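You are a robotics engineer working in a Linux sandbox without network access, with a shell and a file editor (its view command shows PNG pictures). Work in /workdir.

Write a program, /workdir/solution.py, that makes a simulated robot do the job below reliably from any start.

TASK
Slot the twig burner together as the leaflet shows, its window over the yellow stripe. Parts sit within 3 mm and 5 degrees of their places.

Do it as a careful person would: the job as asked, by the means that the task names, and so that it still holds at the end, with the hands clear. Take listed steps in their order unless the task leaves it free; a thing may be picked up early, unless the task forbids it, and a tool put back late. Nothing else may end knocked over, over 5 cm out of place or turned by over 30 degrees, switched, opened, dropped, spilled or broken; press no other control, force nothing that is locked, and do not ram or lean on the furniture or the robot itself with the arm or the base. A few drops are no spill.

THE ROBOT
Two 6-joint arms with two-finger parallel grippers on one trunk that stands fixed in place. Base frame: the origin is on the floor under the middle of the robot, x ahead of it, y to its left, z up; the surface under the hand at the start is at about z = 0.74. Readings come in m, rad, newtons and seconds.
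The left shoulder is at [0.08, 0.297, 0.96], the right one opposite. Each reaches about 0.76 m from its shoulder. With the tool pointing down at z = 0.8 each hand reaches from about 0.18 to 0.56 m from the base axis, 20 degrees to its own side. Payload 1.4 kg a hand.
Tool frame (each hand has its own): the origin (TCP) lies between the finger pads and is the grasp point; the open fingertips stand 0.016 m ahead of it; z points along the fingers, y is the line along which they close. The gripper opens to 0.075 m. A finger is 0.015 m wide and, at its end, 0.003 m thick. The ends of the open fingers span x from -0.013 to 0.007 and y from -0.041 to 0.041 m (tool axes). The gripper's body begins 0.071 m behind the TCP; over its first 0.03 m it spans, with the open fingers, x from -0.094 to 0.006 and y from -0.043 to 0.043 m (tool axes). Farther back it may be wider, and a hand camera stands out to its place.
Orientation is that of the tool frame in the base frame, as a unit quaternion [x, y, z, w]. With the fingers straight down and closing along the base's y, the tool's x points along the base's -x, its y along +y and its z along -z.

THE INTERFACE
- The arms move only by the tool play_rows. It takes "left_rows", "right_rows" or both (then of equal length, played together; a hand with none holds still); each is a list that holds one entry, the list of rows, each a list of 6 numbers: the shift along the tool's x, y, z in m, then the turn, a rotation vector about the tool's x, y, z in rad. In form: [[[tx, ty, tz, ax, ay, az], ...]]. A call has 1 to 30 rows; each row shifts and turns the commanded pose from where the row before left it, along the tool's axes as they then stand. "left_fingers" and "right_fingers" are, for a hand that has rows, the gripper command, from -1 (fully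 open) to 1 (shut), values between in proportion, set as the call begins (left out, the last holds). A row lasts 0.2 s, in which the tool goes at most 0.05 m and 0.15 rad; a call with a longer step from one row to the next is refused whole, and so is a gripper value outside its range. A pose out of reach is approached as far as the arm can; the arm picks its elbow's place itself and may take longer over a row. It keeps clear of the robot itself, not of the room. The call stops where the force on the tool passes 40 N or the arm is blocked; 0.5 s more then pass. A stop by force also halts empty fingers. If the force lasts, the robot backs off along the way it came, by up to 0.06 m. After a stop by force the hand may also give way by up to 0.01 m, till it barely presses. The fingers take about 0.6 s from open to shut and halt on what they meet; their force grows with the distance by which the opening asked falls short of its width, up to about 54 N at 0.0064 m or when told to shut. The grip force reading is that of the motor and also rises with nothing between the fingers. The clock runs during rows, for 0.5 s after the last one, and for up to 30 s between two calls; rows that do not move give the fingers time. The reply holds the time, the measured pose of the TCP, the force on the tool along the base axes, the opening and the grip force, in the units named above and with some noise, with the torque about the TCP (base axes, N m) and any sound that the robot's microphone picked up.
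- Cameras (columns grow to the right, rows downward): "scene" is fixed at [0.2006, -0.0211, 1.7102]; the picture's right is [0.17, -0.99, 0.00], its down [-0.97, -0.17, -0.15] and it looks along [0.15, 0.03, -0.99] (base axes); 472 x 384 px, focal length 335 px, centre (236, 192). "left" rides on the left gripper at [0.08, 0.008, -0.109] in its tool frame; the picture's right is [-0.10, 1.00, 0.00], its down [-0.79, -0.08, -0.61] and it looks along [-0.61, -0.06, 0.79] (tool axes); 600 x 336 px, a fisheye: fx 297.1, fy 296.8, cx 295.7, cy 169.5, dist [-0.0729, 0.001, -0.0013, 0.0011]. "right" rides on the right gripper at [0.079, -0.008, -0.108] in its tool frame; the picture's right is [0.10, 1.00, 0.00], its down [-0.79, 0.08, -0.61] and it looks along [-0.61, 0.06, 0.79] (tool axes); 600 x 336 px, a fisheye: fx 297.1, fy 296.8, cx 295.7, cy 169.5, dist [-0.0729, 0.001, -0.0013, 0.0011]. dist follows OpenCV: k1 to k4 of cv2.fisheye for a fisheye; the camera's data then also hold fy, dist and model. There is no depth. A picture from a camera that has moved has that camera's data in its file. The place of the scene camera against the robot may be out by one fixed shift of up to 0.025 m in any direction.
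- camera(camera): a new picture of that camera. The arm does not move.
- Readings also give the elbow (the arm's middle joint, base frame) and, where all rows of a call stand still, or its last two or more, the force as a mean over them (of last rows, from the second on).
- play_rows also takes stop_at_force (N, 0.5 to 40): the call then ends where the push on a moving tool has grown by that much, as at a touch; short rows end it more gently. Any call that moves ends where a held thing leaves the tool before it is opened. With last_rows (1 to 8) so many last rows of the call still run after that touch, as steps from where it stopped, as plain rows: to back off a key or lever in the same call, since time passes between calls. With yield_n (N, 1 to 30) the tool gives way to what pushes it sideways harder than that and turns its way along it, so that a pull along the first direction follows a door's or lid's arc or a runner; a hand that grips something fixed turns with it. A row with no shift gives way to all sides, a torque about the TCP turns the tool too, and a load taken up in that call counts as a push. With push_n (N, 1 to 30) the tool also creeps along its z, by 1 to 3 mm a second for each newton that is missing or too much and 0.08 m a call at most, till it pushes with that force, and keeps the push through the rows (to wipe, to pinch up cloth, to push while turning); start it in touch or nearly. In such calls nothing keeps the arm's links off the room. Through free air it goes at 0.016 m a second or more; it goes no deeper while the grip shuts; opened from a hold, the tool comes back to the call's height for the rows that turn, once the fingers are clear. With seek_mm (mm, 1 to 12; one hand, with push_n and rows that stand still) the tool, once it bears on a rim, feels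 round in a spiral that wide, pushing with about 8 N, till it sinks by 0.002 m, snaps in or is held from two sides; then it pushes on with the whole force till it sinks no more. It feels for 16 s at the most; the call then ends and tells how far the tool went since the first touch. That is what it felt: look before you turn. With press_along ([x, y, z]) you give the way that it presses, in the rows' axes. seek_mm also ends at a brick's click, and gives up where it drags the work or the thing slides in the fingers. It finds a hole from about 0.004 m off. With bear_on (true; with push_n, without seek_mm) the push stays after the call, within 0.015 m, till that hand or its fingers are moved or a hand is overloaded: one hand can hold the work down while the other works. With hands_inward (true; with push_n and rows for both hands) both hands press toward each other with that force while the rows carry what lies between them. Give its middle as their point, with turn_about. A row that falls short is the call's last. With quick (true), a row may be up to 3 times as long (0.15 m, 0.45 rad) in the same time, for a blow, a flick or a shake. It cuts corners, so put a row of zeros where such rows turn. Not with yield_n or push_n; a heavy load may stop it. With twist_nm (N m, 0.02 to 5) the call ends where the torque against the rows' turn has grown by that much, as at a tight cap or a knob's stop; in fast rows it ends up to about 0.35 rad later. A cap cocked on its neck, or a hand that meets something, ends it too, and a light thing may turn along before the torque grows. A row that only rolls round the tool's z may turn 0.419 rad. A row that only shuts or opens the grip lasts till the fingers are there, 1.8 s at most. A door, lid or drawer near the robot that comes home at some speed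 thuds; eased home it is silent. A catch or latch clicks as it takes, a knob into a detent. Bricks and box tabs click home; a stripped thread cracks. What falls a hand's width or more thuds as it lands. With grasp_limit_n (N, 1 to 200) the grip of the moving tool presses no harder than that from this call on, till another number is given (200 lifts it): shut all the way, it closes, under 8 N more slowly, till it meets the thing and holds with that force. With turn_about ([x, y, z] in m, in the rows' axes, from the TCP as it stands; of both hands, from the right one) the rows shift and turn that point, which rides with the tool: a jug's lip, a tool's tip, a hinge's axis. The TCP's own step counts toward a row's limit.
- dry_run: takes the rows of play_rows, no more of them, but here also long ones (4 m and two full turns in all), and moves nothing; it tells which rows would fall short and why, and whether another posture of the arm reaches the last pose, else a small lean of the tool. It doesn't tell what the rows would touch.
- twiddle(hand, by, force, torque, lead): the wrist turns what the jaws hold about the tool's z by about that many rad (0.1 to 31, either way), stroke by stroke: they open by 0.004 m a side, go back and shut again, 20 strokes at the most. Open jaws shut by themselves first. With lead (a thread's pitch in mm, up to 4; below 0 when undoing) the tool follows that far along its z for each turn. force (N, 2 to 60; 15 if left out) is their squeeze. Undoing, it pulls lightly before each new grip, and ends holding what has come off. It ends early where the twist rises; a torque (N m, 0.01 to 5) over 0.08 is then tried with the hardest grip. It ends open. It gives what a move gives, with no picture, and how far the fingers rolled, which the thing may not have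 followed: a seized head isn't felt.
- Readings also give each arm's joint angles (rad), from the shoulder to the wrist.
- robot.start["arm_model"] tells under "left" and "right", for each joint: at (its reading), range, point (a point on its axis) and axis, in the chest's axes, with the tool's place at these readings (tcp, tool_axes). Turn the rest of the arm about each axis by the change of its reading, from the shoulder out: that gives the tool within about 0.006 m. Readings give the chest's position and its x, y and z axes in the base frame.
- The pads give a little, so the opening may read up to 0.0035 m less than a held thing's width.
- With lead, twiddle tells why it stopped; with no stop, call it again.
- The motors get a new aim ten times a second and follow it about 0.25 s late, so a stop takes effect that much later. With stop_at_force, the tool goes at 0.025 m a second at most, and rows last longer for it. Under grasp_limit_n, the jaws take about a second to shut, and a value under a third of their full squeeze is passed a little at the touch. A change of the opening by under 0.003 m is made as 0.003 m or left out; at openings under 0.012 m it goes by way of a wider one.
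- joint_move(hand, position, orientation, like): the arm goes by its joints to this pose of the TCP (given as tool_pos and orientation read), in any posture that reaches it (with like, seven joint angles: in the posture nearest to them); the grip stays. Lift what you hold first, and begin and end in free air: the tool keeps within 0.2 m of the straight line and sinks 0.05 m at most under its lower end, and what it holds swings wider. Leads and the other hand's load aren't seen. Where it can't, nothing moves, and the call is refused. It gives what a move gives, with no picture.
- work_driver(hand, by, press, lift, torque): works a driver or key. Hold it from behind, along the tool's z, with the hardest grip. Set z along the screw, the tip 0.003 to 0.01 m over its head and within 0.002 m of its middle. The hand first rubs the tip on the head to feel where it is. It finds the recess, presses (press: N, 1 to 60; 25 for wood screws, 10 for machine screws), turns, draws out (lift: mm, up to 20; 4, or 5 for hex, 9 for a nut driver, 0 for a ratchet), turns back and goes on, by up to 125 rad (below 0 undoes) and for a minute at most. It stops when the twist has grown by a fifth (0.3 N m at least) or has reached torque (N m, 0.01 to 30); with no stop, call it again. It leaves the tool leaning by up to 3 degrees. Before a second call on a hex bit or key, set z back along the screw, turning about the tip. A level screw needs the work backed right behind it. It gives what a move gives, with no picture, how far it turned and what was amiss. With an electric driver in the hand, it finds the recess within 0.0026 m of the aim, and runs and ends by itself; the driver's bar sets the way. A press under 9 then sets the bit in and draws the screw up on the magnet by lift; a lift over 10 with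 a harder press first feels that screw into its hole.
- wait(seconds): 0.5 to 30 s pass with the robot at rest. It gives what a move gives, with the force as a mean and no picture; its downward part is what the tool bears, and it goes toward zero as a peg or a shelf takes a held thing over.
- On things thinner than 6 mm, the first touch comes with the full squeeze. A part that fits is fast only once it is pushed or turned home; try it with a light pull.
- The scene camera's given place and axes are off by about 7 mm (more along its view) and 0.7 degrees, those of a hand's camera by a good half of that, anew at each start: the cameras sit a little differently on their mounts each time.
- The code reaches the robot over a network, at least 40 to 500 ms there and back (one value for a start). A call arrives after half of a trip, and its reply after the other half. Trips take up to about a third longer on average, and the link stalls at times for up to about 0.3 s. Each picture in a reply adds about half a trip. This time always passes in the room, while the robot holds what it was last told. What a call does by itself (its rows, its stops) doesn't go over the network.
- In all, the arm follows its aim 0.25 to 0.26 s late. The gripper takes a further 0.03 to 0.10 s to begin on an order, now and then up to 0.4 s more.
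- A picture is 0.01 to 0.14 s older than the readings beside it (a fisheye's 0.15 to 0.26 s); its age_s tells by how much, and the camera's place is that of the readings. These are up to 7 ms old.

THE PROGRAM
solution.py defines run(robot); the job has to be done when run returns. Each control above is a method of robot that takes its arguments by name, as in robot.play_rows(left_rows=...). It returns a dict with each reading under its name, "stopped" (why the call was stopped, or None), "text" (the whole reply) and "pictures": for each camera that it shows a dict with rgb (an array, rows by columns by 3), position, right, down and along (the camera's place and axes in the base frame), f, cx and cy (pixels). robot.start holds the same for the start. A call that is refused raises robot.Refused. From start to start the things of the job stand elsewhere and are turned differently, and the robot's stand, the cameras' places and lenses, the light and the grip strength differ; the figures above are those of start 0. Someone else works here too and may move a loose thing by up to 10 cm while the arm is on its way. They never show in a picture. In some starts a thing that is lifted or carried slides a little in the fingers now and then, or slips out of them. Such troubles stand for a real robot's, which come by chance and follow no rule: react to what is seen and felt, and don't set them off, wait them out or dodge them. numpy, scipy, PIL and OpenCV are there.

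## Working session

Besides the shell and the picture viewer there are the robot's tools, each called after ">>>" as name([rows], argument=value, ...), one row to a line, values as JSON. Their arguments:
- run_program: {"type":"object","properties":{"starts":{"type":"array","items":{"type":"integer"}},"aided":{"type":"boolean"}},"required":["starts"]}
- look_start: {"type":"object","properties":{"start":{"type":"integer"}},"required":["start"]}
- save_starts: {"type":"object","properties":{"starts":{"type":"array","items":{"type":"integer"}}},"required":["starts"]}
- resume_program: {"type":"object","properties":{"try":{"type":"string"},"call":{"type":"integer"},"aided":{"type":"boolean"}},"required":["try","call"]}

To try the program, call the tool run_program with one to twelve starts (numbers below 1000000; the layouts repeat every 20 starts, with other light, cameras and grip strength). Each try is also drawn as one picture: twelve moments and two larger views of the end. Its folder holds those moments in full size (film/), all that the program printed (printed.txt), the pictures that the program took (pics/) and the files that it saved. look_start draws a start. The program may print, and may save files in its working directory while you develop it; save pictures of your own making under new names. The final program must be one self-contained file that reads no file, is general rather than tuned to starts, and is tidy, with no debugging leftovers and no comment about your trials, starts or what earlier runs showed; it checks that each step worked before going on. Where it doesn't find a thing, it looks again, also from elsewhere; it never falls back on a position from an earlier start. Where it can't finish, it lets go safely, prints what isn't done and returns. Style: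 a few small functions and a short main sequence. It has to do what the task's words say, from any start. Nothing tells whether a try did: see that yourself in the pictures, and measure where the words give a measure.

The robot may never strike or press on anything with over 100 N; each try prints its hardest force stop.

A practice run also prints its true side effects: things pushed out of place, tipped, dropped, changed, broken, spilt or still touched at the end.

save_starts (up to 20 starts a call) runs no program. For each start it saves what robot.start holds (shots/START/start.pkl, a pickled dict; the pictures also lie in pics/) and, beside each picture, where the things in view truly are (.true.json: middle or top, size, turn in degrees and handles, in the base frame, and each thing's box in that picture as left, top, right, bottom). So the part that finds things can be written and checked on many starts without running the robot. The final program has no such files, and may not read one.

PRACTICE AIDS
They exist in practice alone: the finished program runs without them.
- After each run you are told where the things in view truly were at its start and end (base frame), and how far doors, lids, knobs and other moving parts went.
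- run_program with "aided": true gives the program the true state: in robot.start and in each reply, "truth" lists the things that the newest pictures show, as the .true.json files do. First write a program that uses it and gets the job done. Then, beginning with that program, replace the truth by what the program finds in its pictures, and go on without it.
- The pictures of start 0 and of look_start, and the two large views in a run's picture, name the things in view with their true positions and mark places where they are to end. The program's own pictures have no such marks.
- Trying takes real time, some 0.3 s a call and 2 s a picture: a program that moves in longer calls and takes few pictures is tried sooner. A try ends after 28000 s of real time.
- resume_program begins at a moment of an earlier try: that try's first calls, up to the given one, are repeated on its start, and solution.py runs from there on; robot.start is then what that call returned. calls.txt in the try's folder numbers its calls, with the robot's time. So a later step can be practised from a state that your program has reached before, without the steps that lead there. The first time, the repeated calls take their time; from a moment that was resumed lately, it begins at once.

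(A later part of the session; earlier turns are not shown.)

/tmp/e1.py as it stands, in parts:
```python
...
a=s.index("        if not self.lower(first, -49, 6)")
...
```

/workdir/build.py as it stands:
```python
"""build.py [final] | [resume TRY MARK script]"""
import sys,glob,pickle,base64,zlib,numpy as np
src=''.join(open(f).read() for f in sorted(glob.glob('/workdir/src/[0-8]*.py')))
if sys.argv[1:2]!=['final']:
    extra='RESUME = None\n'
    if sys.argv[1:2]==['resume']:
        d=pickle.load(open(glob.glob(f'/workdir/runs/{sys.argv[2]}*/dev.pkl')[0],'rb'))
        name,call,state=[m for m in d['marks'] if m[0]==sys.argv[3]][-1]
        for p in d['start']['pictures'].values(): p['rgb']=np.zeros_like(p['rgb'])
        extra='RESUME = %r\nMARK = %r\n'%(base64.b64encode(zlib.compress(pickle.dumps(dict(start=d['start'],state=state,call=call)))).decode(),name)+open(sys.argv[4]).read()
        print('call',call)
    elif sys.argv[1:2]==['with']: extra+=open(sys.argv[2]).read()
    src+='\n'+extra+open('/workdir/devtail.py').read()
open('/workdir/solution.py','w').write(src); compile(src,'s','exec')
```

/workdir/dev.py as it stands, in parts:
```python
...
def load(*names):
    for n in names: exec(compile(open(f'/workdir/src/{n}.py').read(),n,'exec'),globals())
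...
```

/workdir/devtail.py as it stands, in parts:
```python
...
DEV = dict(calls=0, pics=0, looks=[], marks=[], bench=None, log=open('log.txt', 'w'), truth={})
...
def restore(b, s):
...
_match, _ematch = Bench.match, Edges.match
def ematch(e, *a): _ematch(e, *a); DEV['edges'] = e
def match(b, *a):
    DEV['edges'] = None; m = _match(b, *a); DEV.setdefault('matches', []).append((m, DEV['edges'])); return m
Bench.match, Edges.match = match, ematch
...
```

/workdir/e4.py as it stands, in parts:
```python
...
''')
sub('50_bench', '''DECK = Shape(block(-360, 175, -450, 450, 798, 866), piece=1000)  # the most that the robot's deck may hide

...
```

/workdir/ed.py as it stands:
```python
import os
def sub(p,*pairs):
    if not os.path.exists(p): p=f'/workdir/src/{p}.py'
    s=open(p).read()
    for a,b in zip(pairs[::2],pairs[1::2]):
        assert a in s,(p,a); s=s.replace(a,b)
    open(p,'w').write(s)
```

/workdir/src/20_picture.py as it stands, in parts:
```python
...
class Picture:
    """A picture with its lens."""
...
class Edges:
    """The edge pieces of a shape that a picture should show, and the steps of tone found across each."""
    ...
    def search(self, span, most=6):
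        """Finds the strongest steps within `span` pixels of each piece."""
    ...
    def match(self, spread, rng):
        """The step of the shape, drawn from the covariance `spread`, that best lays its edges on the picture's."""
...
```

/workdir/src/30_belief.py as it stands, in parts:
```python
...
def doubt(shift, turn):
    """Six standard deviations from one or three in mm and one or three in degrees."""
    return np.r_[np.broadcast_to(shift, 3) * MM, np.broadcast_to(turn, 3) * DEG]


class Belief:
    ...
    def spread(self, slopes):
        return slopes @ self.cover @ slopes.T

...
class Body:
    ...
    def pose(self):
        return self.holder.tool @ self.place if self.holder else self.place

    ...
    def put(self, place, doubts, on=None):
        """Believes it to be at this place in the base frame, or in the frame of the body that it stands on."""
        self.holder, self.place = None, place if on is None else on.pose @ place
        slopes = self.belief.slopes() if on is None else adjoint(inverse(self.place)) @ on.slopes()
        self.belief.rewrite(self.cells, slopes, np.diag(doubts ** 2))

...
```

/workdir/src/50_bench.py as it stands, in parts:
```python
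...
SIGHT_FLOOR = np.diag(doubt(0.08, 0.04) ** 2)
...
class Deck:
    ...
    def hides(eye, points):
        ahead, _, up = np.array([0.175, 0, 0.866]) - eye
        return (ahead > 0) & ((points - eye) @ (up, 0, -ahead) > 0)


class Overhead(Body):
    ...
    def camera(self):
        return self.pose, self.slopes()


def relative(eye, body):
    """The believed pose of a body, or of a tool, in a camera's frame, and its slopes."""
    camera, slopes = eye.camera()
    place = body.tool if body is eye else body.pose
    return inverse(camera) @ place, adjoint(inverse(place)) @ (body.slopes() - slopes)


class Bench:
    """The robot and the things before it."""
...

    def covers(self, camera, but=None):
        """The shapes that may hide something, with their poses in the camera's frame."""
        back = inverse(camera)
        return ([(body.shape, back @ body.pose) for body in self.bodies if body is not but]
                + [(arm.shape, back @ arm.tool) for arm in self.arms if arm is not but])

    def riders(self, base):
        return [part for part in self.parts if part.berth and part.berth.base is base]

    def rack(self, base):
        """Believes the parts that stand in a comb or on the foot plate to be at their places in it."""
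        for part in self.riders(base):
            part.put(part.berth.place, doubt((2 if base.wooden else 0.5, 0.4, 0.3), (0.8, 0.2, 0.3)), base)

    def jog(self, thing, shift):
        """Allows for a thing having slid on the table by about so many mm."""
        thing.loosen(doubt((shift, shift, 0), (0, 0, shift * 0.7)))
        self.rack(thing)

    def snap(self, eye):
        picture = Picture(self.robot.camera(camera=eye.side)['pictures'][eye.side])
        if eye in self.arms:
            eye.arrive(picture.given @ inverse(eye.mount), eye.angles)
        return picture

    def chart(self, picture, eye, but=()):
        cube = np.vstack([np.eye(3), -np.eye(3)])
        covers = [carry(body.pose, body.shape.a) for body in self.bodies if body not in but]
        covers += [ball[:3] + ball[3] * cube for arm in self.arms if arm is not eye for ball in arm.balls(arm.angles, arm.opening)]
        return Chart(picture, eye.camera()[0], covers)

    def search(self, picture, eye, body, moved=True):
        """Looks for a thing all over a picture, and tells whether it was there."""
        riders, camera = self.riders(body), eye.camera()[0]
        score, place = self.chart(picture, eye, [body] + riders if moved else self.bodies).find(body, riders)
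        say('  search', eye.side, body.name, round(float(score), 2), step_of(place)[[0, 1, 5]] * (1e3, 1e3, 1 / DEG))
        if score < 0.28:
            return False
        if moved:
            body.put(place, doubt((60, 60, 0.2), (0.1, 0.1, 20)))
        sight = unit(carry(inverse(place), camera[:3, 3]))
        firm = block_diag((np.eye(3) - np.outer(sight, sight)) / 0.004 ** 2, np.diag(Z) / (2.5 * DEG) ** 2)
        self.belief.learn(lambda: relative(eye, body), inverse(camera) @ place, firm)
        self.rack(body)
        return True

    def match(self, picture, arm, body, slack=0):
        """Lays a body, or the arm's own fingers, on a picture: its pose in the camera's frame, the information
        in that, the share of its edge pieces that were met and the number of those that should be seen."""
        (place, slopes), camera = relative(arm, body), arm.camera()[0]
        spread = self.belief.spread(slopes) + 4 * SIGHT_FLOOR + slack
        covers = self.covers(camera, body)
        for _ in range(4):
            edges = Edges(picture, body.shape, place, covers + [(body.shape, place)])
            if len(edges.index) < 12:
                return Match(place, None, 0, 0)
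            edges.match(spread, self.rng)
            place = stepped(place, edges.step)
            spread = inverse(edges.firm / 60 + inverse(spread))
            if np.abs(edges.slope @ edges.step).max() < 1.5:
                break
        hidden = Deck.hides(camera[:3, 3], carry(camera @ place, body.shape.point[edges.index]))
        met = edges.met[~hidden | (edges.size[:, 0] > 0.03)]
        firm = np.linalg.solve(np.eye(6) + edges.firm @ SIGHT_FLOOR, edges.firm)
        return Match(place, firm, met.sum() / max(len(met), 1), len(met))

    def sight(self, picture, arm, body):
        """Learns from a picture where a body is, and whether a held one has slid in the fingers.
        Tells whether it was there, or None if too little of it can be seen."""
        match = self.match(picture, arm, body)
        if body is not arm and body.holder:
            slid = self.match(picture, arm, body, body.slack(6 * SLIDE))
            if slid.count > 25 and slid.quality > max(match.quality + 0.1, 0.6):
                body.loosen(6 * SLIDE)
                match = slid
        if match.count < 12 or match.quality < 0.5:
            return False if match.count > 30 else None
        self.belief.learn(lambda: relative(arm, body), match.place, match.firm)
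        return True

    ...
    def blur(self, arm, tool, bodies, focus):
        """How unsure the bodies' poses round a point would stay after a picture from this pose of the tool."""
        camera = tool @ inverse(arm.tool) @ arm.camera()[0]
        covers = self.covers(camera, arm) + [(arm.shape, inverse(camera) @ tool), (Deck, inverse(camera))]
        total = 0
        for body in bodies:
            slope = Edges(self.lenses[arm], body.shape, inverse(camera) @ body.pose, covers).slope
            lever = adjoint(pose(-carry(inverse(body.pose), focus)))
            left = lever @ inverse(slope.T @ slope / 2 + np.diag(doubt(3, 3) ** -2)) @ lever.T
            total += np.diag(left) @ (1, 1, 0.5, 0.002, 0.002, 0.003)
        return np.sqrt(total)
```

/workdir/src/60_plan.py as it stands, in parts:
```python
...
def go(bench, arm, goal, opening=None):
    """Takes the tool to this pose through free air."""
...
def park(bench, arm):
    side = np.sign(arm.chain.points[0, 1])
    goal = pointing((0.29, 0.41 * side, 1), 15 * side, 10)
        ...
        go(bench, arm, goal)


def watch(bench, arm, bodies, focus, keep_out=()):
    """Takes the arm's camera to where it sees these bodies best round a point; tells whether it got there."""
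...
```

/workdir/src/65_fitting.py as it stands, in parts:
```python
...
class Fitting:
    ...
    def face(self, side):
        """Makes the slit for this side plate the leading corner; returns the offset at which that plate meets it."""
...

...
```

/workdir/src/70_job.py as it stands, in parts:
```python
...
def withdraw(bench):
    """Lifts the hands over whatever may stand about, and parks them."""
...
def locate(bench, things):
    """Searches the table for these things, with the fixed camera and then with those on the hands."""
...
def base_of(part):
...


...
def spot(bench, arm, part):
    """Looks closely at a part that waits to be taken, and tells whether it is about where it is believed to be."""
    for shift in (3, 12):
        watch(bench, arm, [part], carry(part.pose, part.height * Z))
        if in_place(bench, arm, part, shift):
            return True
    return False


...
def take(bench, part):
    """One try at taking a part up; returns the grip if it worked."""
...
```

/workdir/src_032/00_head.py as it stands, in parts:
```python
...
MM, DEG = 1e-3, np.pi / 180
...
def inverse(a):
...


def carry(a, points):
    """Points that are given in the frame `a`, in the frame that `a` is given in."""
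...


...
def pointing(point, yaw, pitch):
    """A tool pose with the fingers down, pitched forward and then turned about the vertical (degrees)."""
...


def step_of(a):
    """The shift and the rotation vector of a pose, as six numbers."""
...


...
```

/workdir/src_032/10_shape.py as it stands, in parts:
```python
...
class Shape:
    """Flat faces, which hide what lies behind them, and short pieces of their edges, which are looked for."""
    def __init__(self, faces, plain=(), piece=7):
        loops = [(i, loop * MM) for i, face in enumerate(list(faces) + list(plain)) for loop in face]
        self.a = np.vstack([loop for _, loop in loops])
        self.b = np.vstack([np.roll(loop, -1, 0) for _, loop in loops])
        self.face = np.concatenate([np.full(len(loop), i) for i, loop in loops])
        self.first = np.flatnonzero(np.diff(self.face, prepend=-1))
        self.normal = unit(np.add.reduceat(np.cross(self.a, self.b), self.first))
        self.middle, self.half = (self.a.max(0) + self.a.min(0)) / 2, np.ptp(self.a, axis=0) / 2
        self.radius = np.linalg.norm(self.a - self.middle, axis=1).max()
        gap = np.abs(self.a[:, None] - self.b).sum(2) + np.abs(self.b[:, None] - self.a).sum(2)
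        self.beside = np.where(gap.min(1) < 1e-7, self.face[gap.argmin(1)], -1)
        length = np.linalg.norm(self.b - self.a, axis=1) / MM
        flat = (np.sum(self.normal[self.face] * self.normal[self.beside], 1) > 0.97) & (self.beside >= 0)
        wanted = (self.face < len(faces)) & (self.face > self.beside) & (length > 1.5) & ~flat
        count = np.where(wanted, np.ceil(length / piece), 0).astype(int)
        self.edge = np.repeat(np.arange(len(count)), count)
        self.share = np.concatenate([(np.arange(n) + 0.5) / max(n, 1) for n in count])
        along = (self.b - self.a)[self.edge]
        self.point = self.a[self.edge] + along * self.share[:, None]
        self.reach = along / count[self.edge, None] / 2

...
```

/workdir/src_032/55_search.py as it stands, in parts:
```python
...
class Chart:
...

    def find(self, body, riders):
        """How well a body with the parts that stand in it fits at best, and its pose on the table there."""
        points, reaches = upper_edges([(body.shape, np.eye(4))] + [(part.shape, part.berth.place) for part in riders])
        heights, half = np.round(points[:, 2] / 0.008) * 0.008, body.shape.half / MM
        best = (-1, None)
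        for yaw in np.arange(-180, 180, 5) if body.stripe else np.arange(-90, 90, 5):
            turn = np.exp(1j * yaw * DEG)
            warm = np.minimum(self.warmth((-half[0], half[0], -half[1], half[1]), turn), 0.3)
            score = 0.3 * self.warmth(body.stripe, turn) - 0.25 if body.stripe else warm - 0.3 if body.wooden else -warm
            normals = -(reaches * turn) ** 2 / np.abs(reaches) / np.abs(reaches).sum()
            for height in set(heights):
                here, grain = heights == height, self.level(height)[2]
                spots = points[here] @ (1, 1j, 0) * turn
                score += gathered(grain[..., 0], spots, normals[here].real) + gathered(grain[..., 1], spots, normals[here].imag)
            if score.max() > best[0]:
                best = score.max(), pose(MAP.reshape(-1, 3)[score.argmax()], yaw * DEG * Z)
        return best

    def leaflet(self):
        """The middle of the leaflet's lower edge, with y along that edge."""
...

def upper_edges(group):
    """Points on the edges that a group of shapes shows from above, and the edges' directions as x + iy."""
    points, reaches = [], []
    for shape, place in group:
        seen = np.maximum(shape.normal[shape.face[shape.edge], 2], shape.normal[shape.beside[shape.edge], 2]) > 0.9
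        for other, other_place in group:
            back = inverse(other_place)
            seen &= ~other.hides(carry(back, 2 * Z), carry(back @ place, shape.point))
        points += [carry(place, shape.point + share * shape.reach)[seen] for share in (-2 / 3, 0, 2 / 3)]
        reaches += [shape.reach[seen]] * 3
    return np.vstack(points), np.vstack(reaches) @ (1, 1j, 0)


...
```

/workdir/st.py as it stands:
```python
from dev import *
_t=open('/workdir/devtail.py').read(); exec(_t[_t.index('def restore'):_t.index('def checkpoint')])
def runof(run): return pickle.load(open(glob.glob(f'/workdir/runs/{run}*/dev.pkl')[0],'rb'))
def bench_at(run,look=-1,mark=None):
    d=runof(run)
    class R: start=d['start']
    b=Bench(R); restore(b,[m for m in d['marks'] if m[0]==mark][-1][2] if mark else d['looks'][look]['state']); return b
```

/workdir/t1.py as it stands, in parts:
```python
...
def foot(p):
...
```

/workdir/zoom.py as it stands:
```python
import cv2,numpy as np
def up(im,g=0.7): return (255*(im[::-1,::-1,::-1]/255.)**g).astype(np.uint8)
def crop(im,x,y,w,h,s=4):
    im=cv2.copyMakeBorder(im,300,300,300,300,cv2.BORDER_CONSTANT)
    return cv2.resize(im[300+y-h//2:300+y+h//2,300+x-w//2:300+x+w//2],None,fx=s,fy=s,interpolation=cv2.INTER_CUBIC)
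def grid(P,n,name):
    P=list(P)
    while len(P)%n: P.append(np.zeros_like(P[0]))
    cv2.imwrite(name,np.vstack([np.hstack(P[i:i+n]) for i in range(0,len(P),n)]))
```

```bash
cd /workdir && awk '/mark pick right side plate/{n++} n==1' runs/032_start89/log.txt | grep . | cut -c1-200 | head -14; head -20 runs/032_start89/log.txt | grep . | cut -c1-260; ls runs/032_start89 runs/032_start89/pics | head -20; ls shots | tr '\n' ' '
```

```text
== mark pick right side plate call 143
  grip left (0, 15, 0, 0, 0.0, 0.0)
look 42 l | foot plate ok n77 q0.70 d5.8/0.5 | plate comb ok n55 q0.56 d1.2/1.2 | right side plate NO n156 q0.44 d0.0/0.0 
look 43 s 
  search scene plate comb 0.22 [495. 280. -25.]
look 44 l 
  search left plate comb 0.39 [485. 195.  10.]
  grip left (0, 15, 0, 0, 0.0, 0.0)
look 45 l | foot plate ok n49 q0.75 d0.8/0.1 | plate comb ok n74 q0.59 d2.1/1.7 | right side plate NO n155 q0.35 d0.0/0.0 
look 46 s 
  search scene plate comb 0.22 [495. 280. -25.]
look 47 l 
  search left plate comb 0.39 [485.  192.5  10. ]
  grip left (0, 15, 0, 0, 0.0, 0.0)
| fingers ok n108 q0.82 d3.4/0.1 | fingers ok n110 q0.77 d5.1/0.2 
look 0 s 
  search scene foot plate 0.66 [420.   22.5   0. ]
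  search scene liner comb 0.41 [ 487.5 -185.   -15. ]
  search scene plate comb 0.22 [440.  212.5 -45. ]
  search scene bar comb 0.55 [287.5 172.5 -10. ]
  search scene flue top 0.23 [220.   47.5 -65. ]
  search scene fire grate 0.27 [ 380.  -122.5   75. ]
look 1 l 
  search left plate comb 0.36 [487.5 170.   10. ]
  search left flue top 0.39 [ 340.  -332.5  -80. ]
  search left fire grate 0.62 [ 382.5 -150.    75. ]
look 2 l 
  search left foot plate 0.68 [420.   5.   0.]
| foot plate ok n278 q0.82 d3.3/2.3 
look 3 l | foot plate ok n283 q0.79 d3.2/0.3 | fingers ok n108 q0.80 d0.0/0.0 | liner comb ok n81 q0.77 d6.5/3.5 | plate comb ok n189 q0.58 d3.7/1.9 | bar comb ok n55 q0.74 d9.3/1.7 | flue top ok n164 q0.70 d3.4/1.5 | fire grate ok n238 q0.70 d3.6/2.2 | left l
look 4 r 
  search right foot plate 0.68 [425.   17.5   0. ]
runs/032_start89:
calls.txt
dev.pkl
film
film.png
log.txt
pics
printed.txt
solution.py

runs/032_start89/pics:
000_left.json
000_left.png
000_right.json
000_right.png
000_scene.json
000_scene.png
003_scene.json
003_scene.png
006_left.json
0 1 10 11 12 13 14 15 16 17 18 19 2 3 4 5 6 7 8 9 
```

>>> save_starts(starts=[1000,1001,1002,1003,1004,1005,1006,1007,1008,1009,1010,1011,1012,1013,1014,1015,1016,1017,1018,1019])

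```text
shots/1000: start.pkl, pics/000_scene.true.json, pics/000_right.true.json, pics/000_left.true.json
shots/1001: start.pkl, pics/000_scene.true.json, pics/000_right.true.json, pics/000_left.true.json
shots/1002: start.pkl, pics/000_scene.true.json, pics/000_right.true.json, pics/000_left.true.json
shots/1003: start.pkl, pics/000_scene.true.json, pics/000_right.true.json, pics/000_left.true.json
shots/1004: start.pkl, pics/000_scene.true.json, pics/000_right.true.json, pics/000_left.true.json
shots/1005: start.pkl, pics/000_scene.true.json, pics/000_right.true.json, pics/000_left.true.json
shots/1006: start.pkl, pics/000_scene.true.json, pics/000_right.true.json, pics/000_left.true.json
shots/1007: start.pkl, pics/000_scene.true.json, pics/000_right.true.json, pics/000_left.true.json
shots/1008: start.pkl, pics/000_scene.true.json, pics/000_right.true.json, pics/000_left.true.json
shots/1009: start.pkl, pics/000_scene.true.json, pics/000_right.true.json, pics/000_left.true.json
shots/1010: start.pkl, pics/000_scene.true.json, pics/000_right.true.json, pics/000_left.true.json
shots/1011: start.pkl, pics/000_scene.true.json, pics/000_right.true.json, pics/000_left.true.json
shots/1012: start.pkl, pics/000_scene.true.json, pics/000_right.true.json, pics/000_left.true.json
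shots/1013: start.pkl, pics/000_scene.true.json, pics/000_right.true.json, pics/000_left.true.json
shots/1014: start.pkl, pics/000_scene.true.json, pics/000_right.true.json, pics/000_left.true.json
shots/1015: start.pkl, pics/000_scene.true.json, pics/000_right.true.json, pics/000_left.true.json
shots/1016: start.pkl, pics/000_scene.true.json, pics/000_right.true.json, pics/000_left.true.json
shots/1017: start.pkl, pics/000_scene.true.json, pics/000_right.true.json, pics/000_left.true.json
shots/1018: start.pkl, pics/000_scene.true.json, pics/000_right.true.json, pics/000_left.true.json
shots/1019: start.pkl, pics/000_scene.true.json, pics/000_right.true.json, pics/000_left.true.json
```

```bash
cd /workdir && python3 - <<'E'
from st import *
d=runof('032_start89')
im=d['looks'][0]['data']['rgb']; d2=runof('032_start84')['looks'][0]['data']['rgb']
o=[cv2.resize(x[:,:,::-1],None,fx=1.7,fy=1.7,interpolation=cv2.INTER_CUBIC) for x in (im,d2)]
cv2.imwrite('view/a.png',np.hstack(o))
for s in list(range(20))+list(range(1000,1020)):
    st=pickle.load(open(f'shots/{s}/start.pkl','rb')); r=st['pictures']['scene']['rgb'].mean(2)
    print(s,np.percentile(r[40:200,100:380],[20,50,90]).round(),end='; ')
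print(np.percentile(im.mean(2)[40:200,100:380],[20,50,90]))
E
head -c 700 shots/1000/pics/000_scene.true.json
```

```text
0 [ 69. 131. 210.]; 1 [ 71. 137. 221.]; 2 [ 66. 122. 215.]; 3 [ 79. 144. 225.]; 4 [ 66. 128. 240.]; 5 [ 70. 125. 224.]; 6 [ 69. 131. 240.]; 7 [ 85. 135. 246.]; 8 [ 89. 133. 200.]; 9 [ 85. 104. 254.]; 10 [ 81. 140. 254.]; 11 [111. 148. 238.]; 12 [ 59. 100. 224.]; 13 [ 81. 141. 243.]; 14 [ 62. 118. 213.]; 15 [ 64. 123. 200.]; 16 [ 68. 120. 223.]; 17 [ 78. 102. 200.]; 18 [ 59. 155. 223.]; 19 [ 81. 162. 249.]; 1000 [ 66. 122. 216.]; 1001 [ 64. 108. 225.]; 1002 [ 56. 100. 218.]; 1003 [ 69. 134. 220.]; 1004 [ 70. 152. 236.]; 1005 [ 62. 117. 220.]; 1006 [ 54.  90. 206.]; 1007 [ 94. 148. 230.]; 1008 [ 76. 134. 234.]; 1009 [ 63. 117. 216.]; 1010 [ 84. 127. 230.]; 1011 [ 82. 126. 234.]; 1012 [ 86. 138. 231.]; 1013 [ 83. 137. 220.]; 1014 [ 76. 119. 236.]; 1015 [ 62. 133. 205.]; 1016 [ 72. 131. 241.]; 1017 [ 70. 121. 236.]; 1018 [ 65. 124. 222.]; 1019 [ 67. 129. 222.]; [120.   179.67 231.67]
{"time_s": 0.0, "things": [{"name": "side plate", "centre": [0.443, 0.311, 0.808], "size": [0.124, 0.003, 0.124], "yaw": -1.0, "tilt": 0, "foot_top_z": [0.746, 0.87], "box": [151, 98, 175, 138]}, {"name": "side plate", "centre": [0.442, 0.275, 0.808], "size": [0.124, 0.003, 0.124], "yaw": -1.0, "tilt": 0, "foot_top_z": [0.746, 0.87], "box": [165, 96, 196, 146]}, {"name": "plain plate", "centre": [0.442, 0.239, 0.801], "size": [0.124, 0.003, 0.11], "yaw": -1.0, "tilt": 0, "foot_top_z": [0.746, 0.856], "box": [175, 100, 207, 153]}, {"name": "window plate", "centre": [0.441, 0.203, 0.801], "size": [0.124, 0.003, 0.11], "yaw": -1.0, "tilt": 0, "foot_top_z": [0.746, 0.856], "box": [187, 107, 218,
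```

View /workdir/view/a.png

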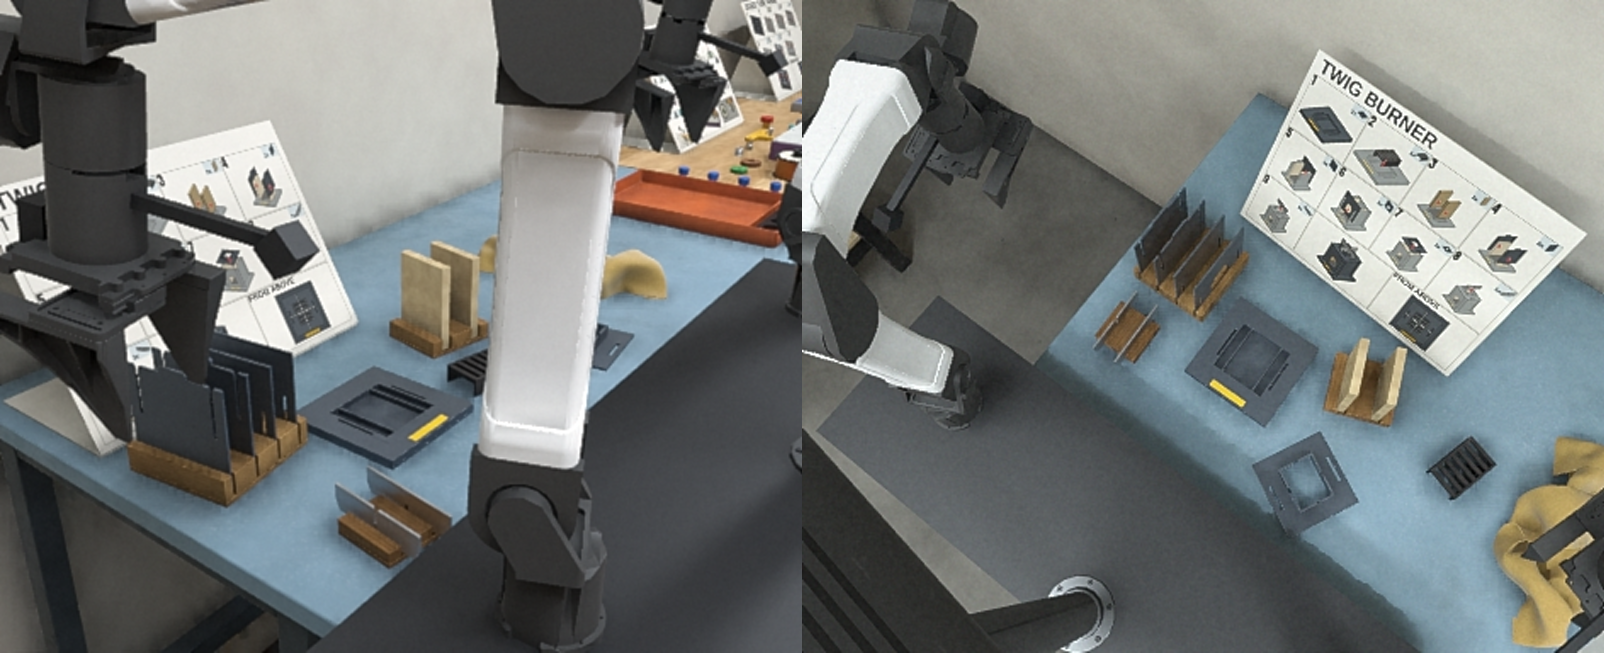

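```bash
cd /workdir && cat > t30.py <<'E'
from st import *
d=runof('032_start89')
class R: start=d['start']
b=Bench(R)
say=print
for i in (42,45,48):
  for shift in (3,12,20):
    L=d['looks'][i]; restore(b,L['state']); arm=b.arms[0]; pic=Picture(L['data']); c=b.combs[1]
    b.jog(c,shift); out=[]
    for body in (b.foot,c,b.parts[3]):
        m=b.match(pic,arm,body); r=b.sight(pic,arm,body); out.append('%s %.2f'%(r,m.quality))
    print(i,shift,out,step_of(inverse(b.foot.pose)@c.pose)[[0,1,5]]*(1e3,1e3,57.3))
E
python3 t30.py; python3 show.py 032_start89 42 44 s=1.4; cat shots/1009/pics/000_scene.true.json | python3 -c "
import json,sys
for t in json.load(sys.stdin)['things']: print(t['name'],t['centre'],t['yaw'])"
```

```text
42 3 ['True 0.70', 'True 0.54', 'False 0.34'] [ 64.95 163.21   7.43]
42 12 ['True 0.70', 'True 0.63', 'False 0.45'] [ 77.5  164.84   7.27]
42 20 ['True 0.70', 'True 0.60', 'True 0.77'] [ 87.82 166.32   7.66]
45 3 ['True 0.75', 'True 0.58', 'False 0.35'] [ 64.02 163.2    7.58]
45 12 ['True 0.75', 'True 0.58', 'False 0.36'] [ 63.94 163.19   7.57]
45 20 ['True 0.75', 'True 0.58', 'False 0.36'] [ 63.92 163.18   7.57]
48 3 ['True 0.70', 'True 0.57', 'False 0.32'] [ 62.72 162.63   7.7 ]
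48 12 ['True 0.70', 'True 0.55', 'False 0.31'] [ 62.21 162.58   7.62]
48 20 ['True 0.70', 'True 0.64', 'True 0.76'] [ 86.52 165.83   7.68]
side plate [0.503, 0.245, 0.808] 8.0
side plate [0.508, 0.21, 0.808] 8.0
plain plate [0.513, 0.174, 0.801] 8.0
window plate [0.518, 0.138, 0.801] 8.0
fire grate [0.383, -0.124, 0.752] -12.0
firebrick liner [0.503, -0.158, 0.803] -102.0
firebrick liner [0.492, -0.209, 0.803] -102.0
flue top [0.339, -0.282, 0.75] 8.0
lower pot bar [0.289, 0.2, 0.762] -8.0
upper pot bar [0.284, 0.16, 0.762] -8.0
bar comb [0.286, 0.18, 0.749] -98.0
plate comb [0.511, 0.192, 0.756] -82.0
burner foot plate [0.425, 0.025, 0.746] -90.0
liner comb [0.497, -0.184, 0.752] -102.0
leaflet [0.704, 0.064, 0.873] -90.0Traceback (most recent call last):
  File "<string>", line 3, in <module>
    for t in json.load(sys.stdin)['things']: print(t['name'],t['centre'],t['yaw'])
                                                                         ~^^^^^^^
KeyError: 'yaw'
```

View /workdir/view/a.png

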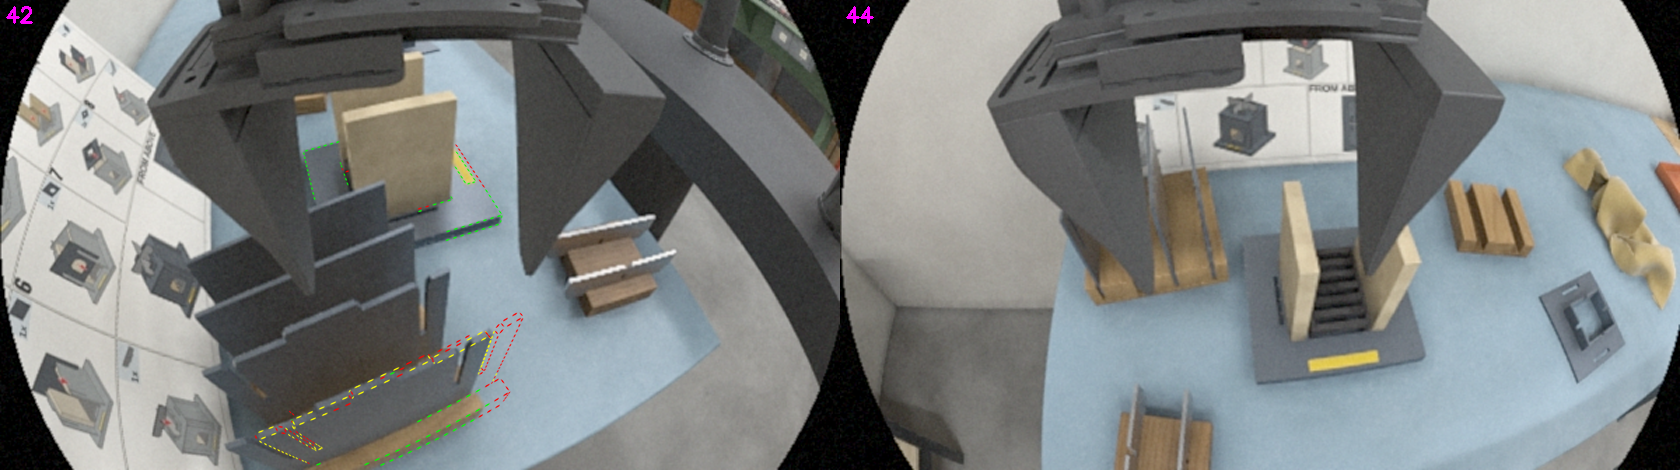

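```bash
cd /workdir && cat > e5.py <<'E'
from ed import sub
sub('10_shape', '''        loops = [(i, loop * MM) for i, face in enumerate(list(faces) + list(plain)) for loop in face]
''', '''        self.faces = faces
        loops = [(i, loop * MM) for i, face in enumerate(faces + list(plain)) for loop in face]
''')
sub('50_bench', '''    def covers(self, camera, but=None):''', '''    def covers(self, camera, but):''',
'''for body in self.bodies if body is not but]
                + [(arm.shape, back @ arm.tool) for arm in self.arms if arm is not but])''', '''for body in self.bodies if body not in but]
                + [(arm.shape, back @ arm.tool) for arm in self.arms if arm not in but])''',
'''    def rack(self, base):''', '''    def whole(self, base):
        """The shape of a thing together with the parts that stand in it."""
        return Shape(base.shape.faces + [[carry(part.berth.place, loop * MM) / MM for loop in face]
                                         for part in self.riders(base) for face in part.shape.faces])

    def rack(self, base):''',
'''        riders, camera = self.riders(body), eye.camera()[0]
        score, place = self.chart(picture, eye, [body] + riders if moved else self.bodies).find(body, riders)
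''', '''        camera = eye.camera()[0]
        chart = self.chart(picture, eye, [body] + self.riders(body) if moved else self.bodies)
        score, place = chart.find(body, self.whole(body))
''', '''    def match(self, picture, arm, body, slack=0):''', '''    def match(self, picture, arm, body, slack=0, whole=False):''',
'''        covers = self.covers(camera, body)
        for _ in range(4):
            edges = Edges(picture, body.shape, place, covers + [(body.shape, place)])
''', '''        shape = self.whole(body) if whole else body.shape
        covers = self.covers(camera, [body] + self.riders(body) * whole)
        for _ in range(4):
            edges = Edges(picture, shape, place, covers + [(shape, place)])
''', 'carry(camera @ place, body.shape.point[edges.index])', 'carry(camera @ place, shape.point[edges.index])',
'edges.firm @ SIGHT_FLOOR, edges.firm)', 'edges.firm @ SIGHT_FLOOR * (400 if whole else 1), edges.firm)',
'''        match = self.match(picture, arm, body)
        if body is not arm''', '''        if self.riders(body) and self.belief.spread(relative(arm, body)[1])[0, 0] > (2.5 * MM) ** 2:
            self.accept(self.match(picture, arm, body, whole=True), arm, body)
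        match = self.match(picture, arm, body)
        if body is not arm''', '''                match = slid
        if match.count''', '''                match = slid
        return self.accept(match, arm, body)

    def accept(self, match, arm, body):
        if match.count''', 'self.covers(camera, arm) +', 'self.covers(camera, [arm]) +', '/ 0.004 ** 2, np.diag(Z)', '/ 0.006 ** 2, np.diag(Z)')
sub('55_search', '''    def find(self, body, riders):
        """How well a body with the parts that stand in it fits at best, and its pose on the table there."""
        points, reaches = upper_edges([(body.shape, np.eye(4))] + [(part.shape, part.berth.place) for part in riders])
''', '''    def find(self, body, shape):
        """How well a body of this shape fits at best, and its pose on the table there."""
        points, reaches = upper_edges(shape)
''', '''def upper_edges(group):
    """Points on the edges that a group of shapes shows from above, and the edges' directions as x + iy."""
    points, reaches = [], []
    for shape, place in group:
        seen = np.maximum(shape.normal[shape.face[shape.edge], 2], shape.normal[shape.beside[shape.edge], 2]) > 0.9
        for other, other_place in group:
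            back = inverse(other_place)
            seen &= ~other.hides(carry(back, 2 * Z), carry(back @ place, shape.point))
        points += [carry(place, shape.point + share * shape.reach)[seen] for share in (-2 / 3, 0, 2 / 3)]
        reaches += [shape.reach[seen]] * 3
    return np.vstack(points), np.vstack(reaches) @ (1, 1j, 0)
''', '''def upper_edges(shape):
    """Points on the edges that a shape shows from above, and the edges' directions as x + iy."""
    seen = np.maximum(shape.normal[shape.face[shape.edge], 2], shape.normal[shape.beside[shape.edge], 2]) > 0.9
    seen &= ~shape.hides(2 * Z, shape.point)
    points = [(shape.point + share * shape.reach)[seen] for share in (-2 / 3, 0, 2 / 3)]
    return np.vstack(points), np.tile(shape.reach[seen] @ (1, 1j, 0), 3)
''')
sub('70_job', '''    for shift in (3, 12):
        watch(bench, arm, [part], carry(part.pose, part.height * Z))
''', '''    for shift, bodies in ((3, [part]), (14, [part, base_of(part)])):
        watch(bench, arm, bodies, carry(part.pose, part.height * Z))
''')
sub('devtail.py', 'def match(b, *a):', 'def match(b, *a, **k):', "m = _match(b, *a); DEV.setdefault('matches', []).append((m, DEV['edges'])); return m",
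 "m = _match(b, *a, **k); k or DEV.setdefault('matches', []).append((m, DEV['edges'])); return m")
E
PYTHONPATH=. python3 e5.py && python3 build.py && time python3 t30.py; cat fs.py
```

```text
42 3 ['True 0.70', 'True 0.54', 'False 0.34'] [ 64.83 163.23   7.44]
42 12 ['True 0.70', 'True 0.49', 'True 0.75'] [ 87.29 166.31   7.58]
42 20 ['True 0.70', 'True 0.61', 'True 0.76'] [ 87.4  166.33   7.6 ]
45 3 ['True 0.75', 'True 0.58', 'False 0.42'] [ 74.72 164.61   7.59]
45 12 ['True 0.75', 'True 0.58', 'True 0.79'] [ 86.99 166.26   7.62]
45 20 ['True 0.75', 'True 0.58', 'True 0.79'] [ 87.01 166.25   7.61]
48 3 ['True 0.70', 'True 0.57', 'True 0.76'] [ 86.39 165.86   7.66]
48 12 ['True 0.70', 'True 0.55', 'True 0.76'] [ 86.46 165.84   7.66]
48 20 ['True 0.70', 'True 0.65', 'True 0.76'] [ 86.48 165.84   7.66]
from dev import *
def poses(st):
    A={a['side']:a for a in st['arms']}
    return {b['name']:(A[b['holder']]['tool']@b['place'] if b['holder'] else b['place']) for b in st['bodies'] if b['place'] is not None},A
def observations(run,name,looks):
    d=pickle.load(open(glob.glob(f'/workdir/runs/{run}*/dev.pkl')[0],'rb')); B=Belief(); parts=make_parts(B)
    S={p.name:p.shape for p in parts+make_combs(B,parts)}; S['foot plate']=foot_shape(); obs=[]
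    for i in looks:
        L=d['looks'][i]; P,A=poses(L['state']); a=A[L['side']]; back=inverse(stepped(a['tool']@a['mount'],a['errors'][30:]))
        others=[(S[n],back@p) for n,p in P.items() if n!=name]+[(hand_shape(x['opening']/MM),back@x['tool']) for x in A.values()]
        pic=Picture(L['data']); pl,e=fit_one(pic,S[name],back@P[name],(2e-3,.015),others)
        obs.append([pic,pl,others])
    return obs
real	0m3.620s
user	0m6.555s
sys	0m0.256s
```

```bash
cd /workdir && cat > e6.py <<'E'
from ed import sub
sub('70_job', '''def locate(bench, things):
    """Searches the table for these things, with the fixed camera and then with those on the hands."""
    withdraw(bench)
    picture = bench.snap(bench.overhead)
    if bench.leaflet.place is None:
        edge = bench.chart(picture, bench.overhead).leaflet() @ pose(turn=24 * DEG * Y)
        bench.leaflet.put(inverse(bench.overhead.pose) @ edge, doubt(3, 1), bench.overhead)
    missing = [thing for thing in things if not bench.search(picture, bench.overhead, thing)]
    for (x, y), arm in product(((0.32, 0.1), (0.24, 0.18), (0.42, 0.2)), bench.arms):
        if missing and not arm.held:
            go(bench, arm, pointing((x, y * np.sign(arm.chain.points[0, 1]), 0.97), 0, 0), 0.075)
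            picture = bench.snap(arm)
            missing = [thing for thing in missing if not bench.search(picture, arm, thing)]
            park(bench, arm)
''', '''def locate(bench, missing, overhead=True):
    """Searches the table for these things, with the fixed camera and then with those on the hands."""
    withdraw(bench)
    if overhead:
        picture = bench.snap(bench.overhead)
        if bench.leaflet.place is None:
            edge = bench.chart(picture, bench.overhead).leaflet() @ pose(turn=24 * DEG * Y)
            bench.leaflet.put(inverse(bench.overhead.pose) @ edge, doubt(3, 1), bench.overhead)
        missing = [thing for thing in missing if not bench.search(picture, bench.overhead, thing)]
    for spot, arm in product(((0.32, 0.1), (0.26, 0.2), (0.42, 0.2), (0.3, 0.28)), bench.arms):
        if missing and not arm.held:
            x, y = spot + bench.rng.uniform(-0.03, 0.03, 2)
            with suppress(Trouble):
                go(bench, arm, pointing((x, y * arm.sign, 0.97), 0, 0), 0.075)
            picture = bench.snap(arm)
            missing = [thing for thing in missing if not bench.search(picture, arm, thing)]
            park(bench, arm)
''', '0.17 * np.sign(arm.chain.points[0, 1])', '0.17 * arm.sign', 'def spot(bench', 'def find_again(bench', 'if not spot(bench', 'if not find_again(bench',
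'''    for _ in range(6):
        grip = take(bench, part)
        if grip:
            return grip
        locate(bench, [base_of(part)])
''', '''    for turn in range(5):
        grip = take(bench, part)
        if grip:
            return grip
        locate(bench, [base_of(part)], overhead=turn % 2 == 0)
''')
sub('60_plan', '''    side = np.sign(arm.chain.points[0, 1])
    goal = pointing((0.29, 0.41 * side, 1), 15 * side, 10)
''', '''    goal = pointing((0.29, 0.41 * arm.sign, 1), 15 * arm.sign, 10)
''')
sub('40_arm', '''        self.robot, self.belief, self.side = robot, belief, side
''', '''        self.robot, self.belief, self.side, self.sign = robot, belief, side, 1 if side == 'left' else -1
''')
E
PYTHONPATH=. python3 e6.py && python3 build.py && cat names.py | head -30 && python3 names.py
```

```text
"""undefined names in solution.py"""
import builtins,symtable,sys
src=open('/workdir/solution.py').read(); top=symtable.symtable(src,'s','exec'); known={s.get_name() for s in top.get_symbols() if s.is_assigned() or s.is_imported() or s.is_namespace()}|set(dir(builtins)); used=set()
def walk(t):
    for s in t.get_symbols():
        if s.is_referenced() and (s.is_global() or t is top):
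            used.add(s.get_name())
            if s.get_name() not in known: print('undefined',s.get_name(),'in',t.get_name())
    for c in t.get_children(): walk(c)
walk(top); print('unused',known-used-set(dir(builtins)))
undefined RESUME_RUN in run
unused set()
```

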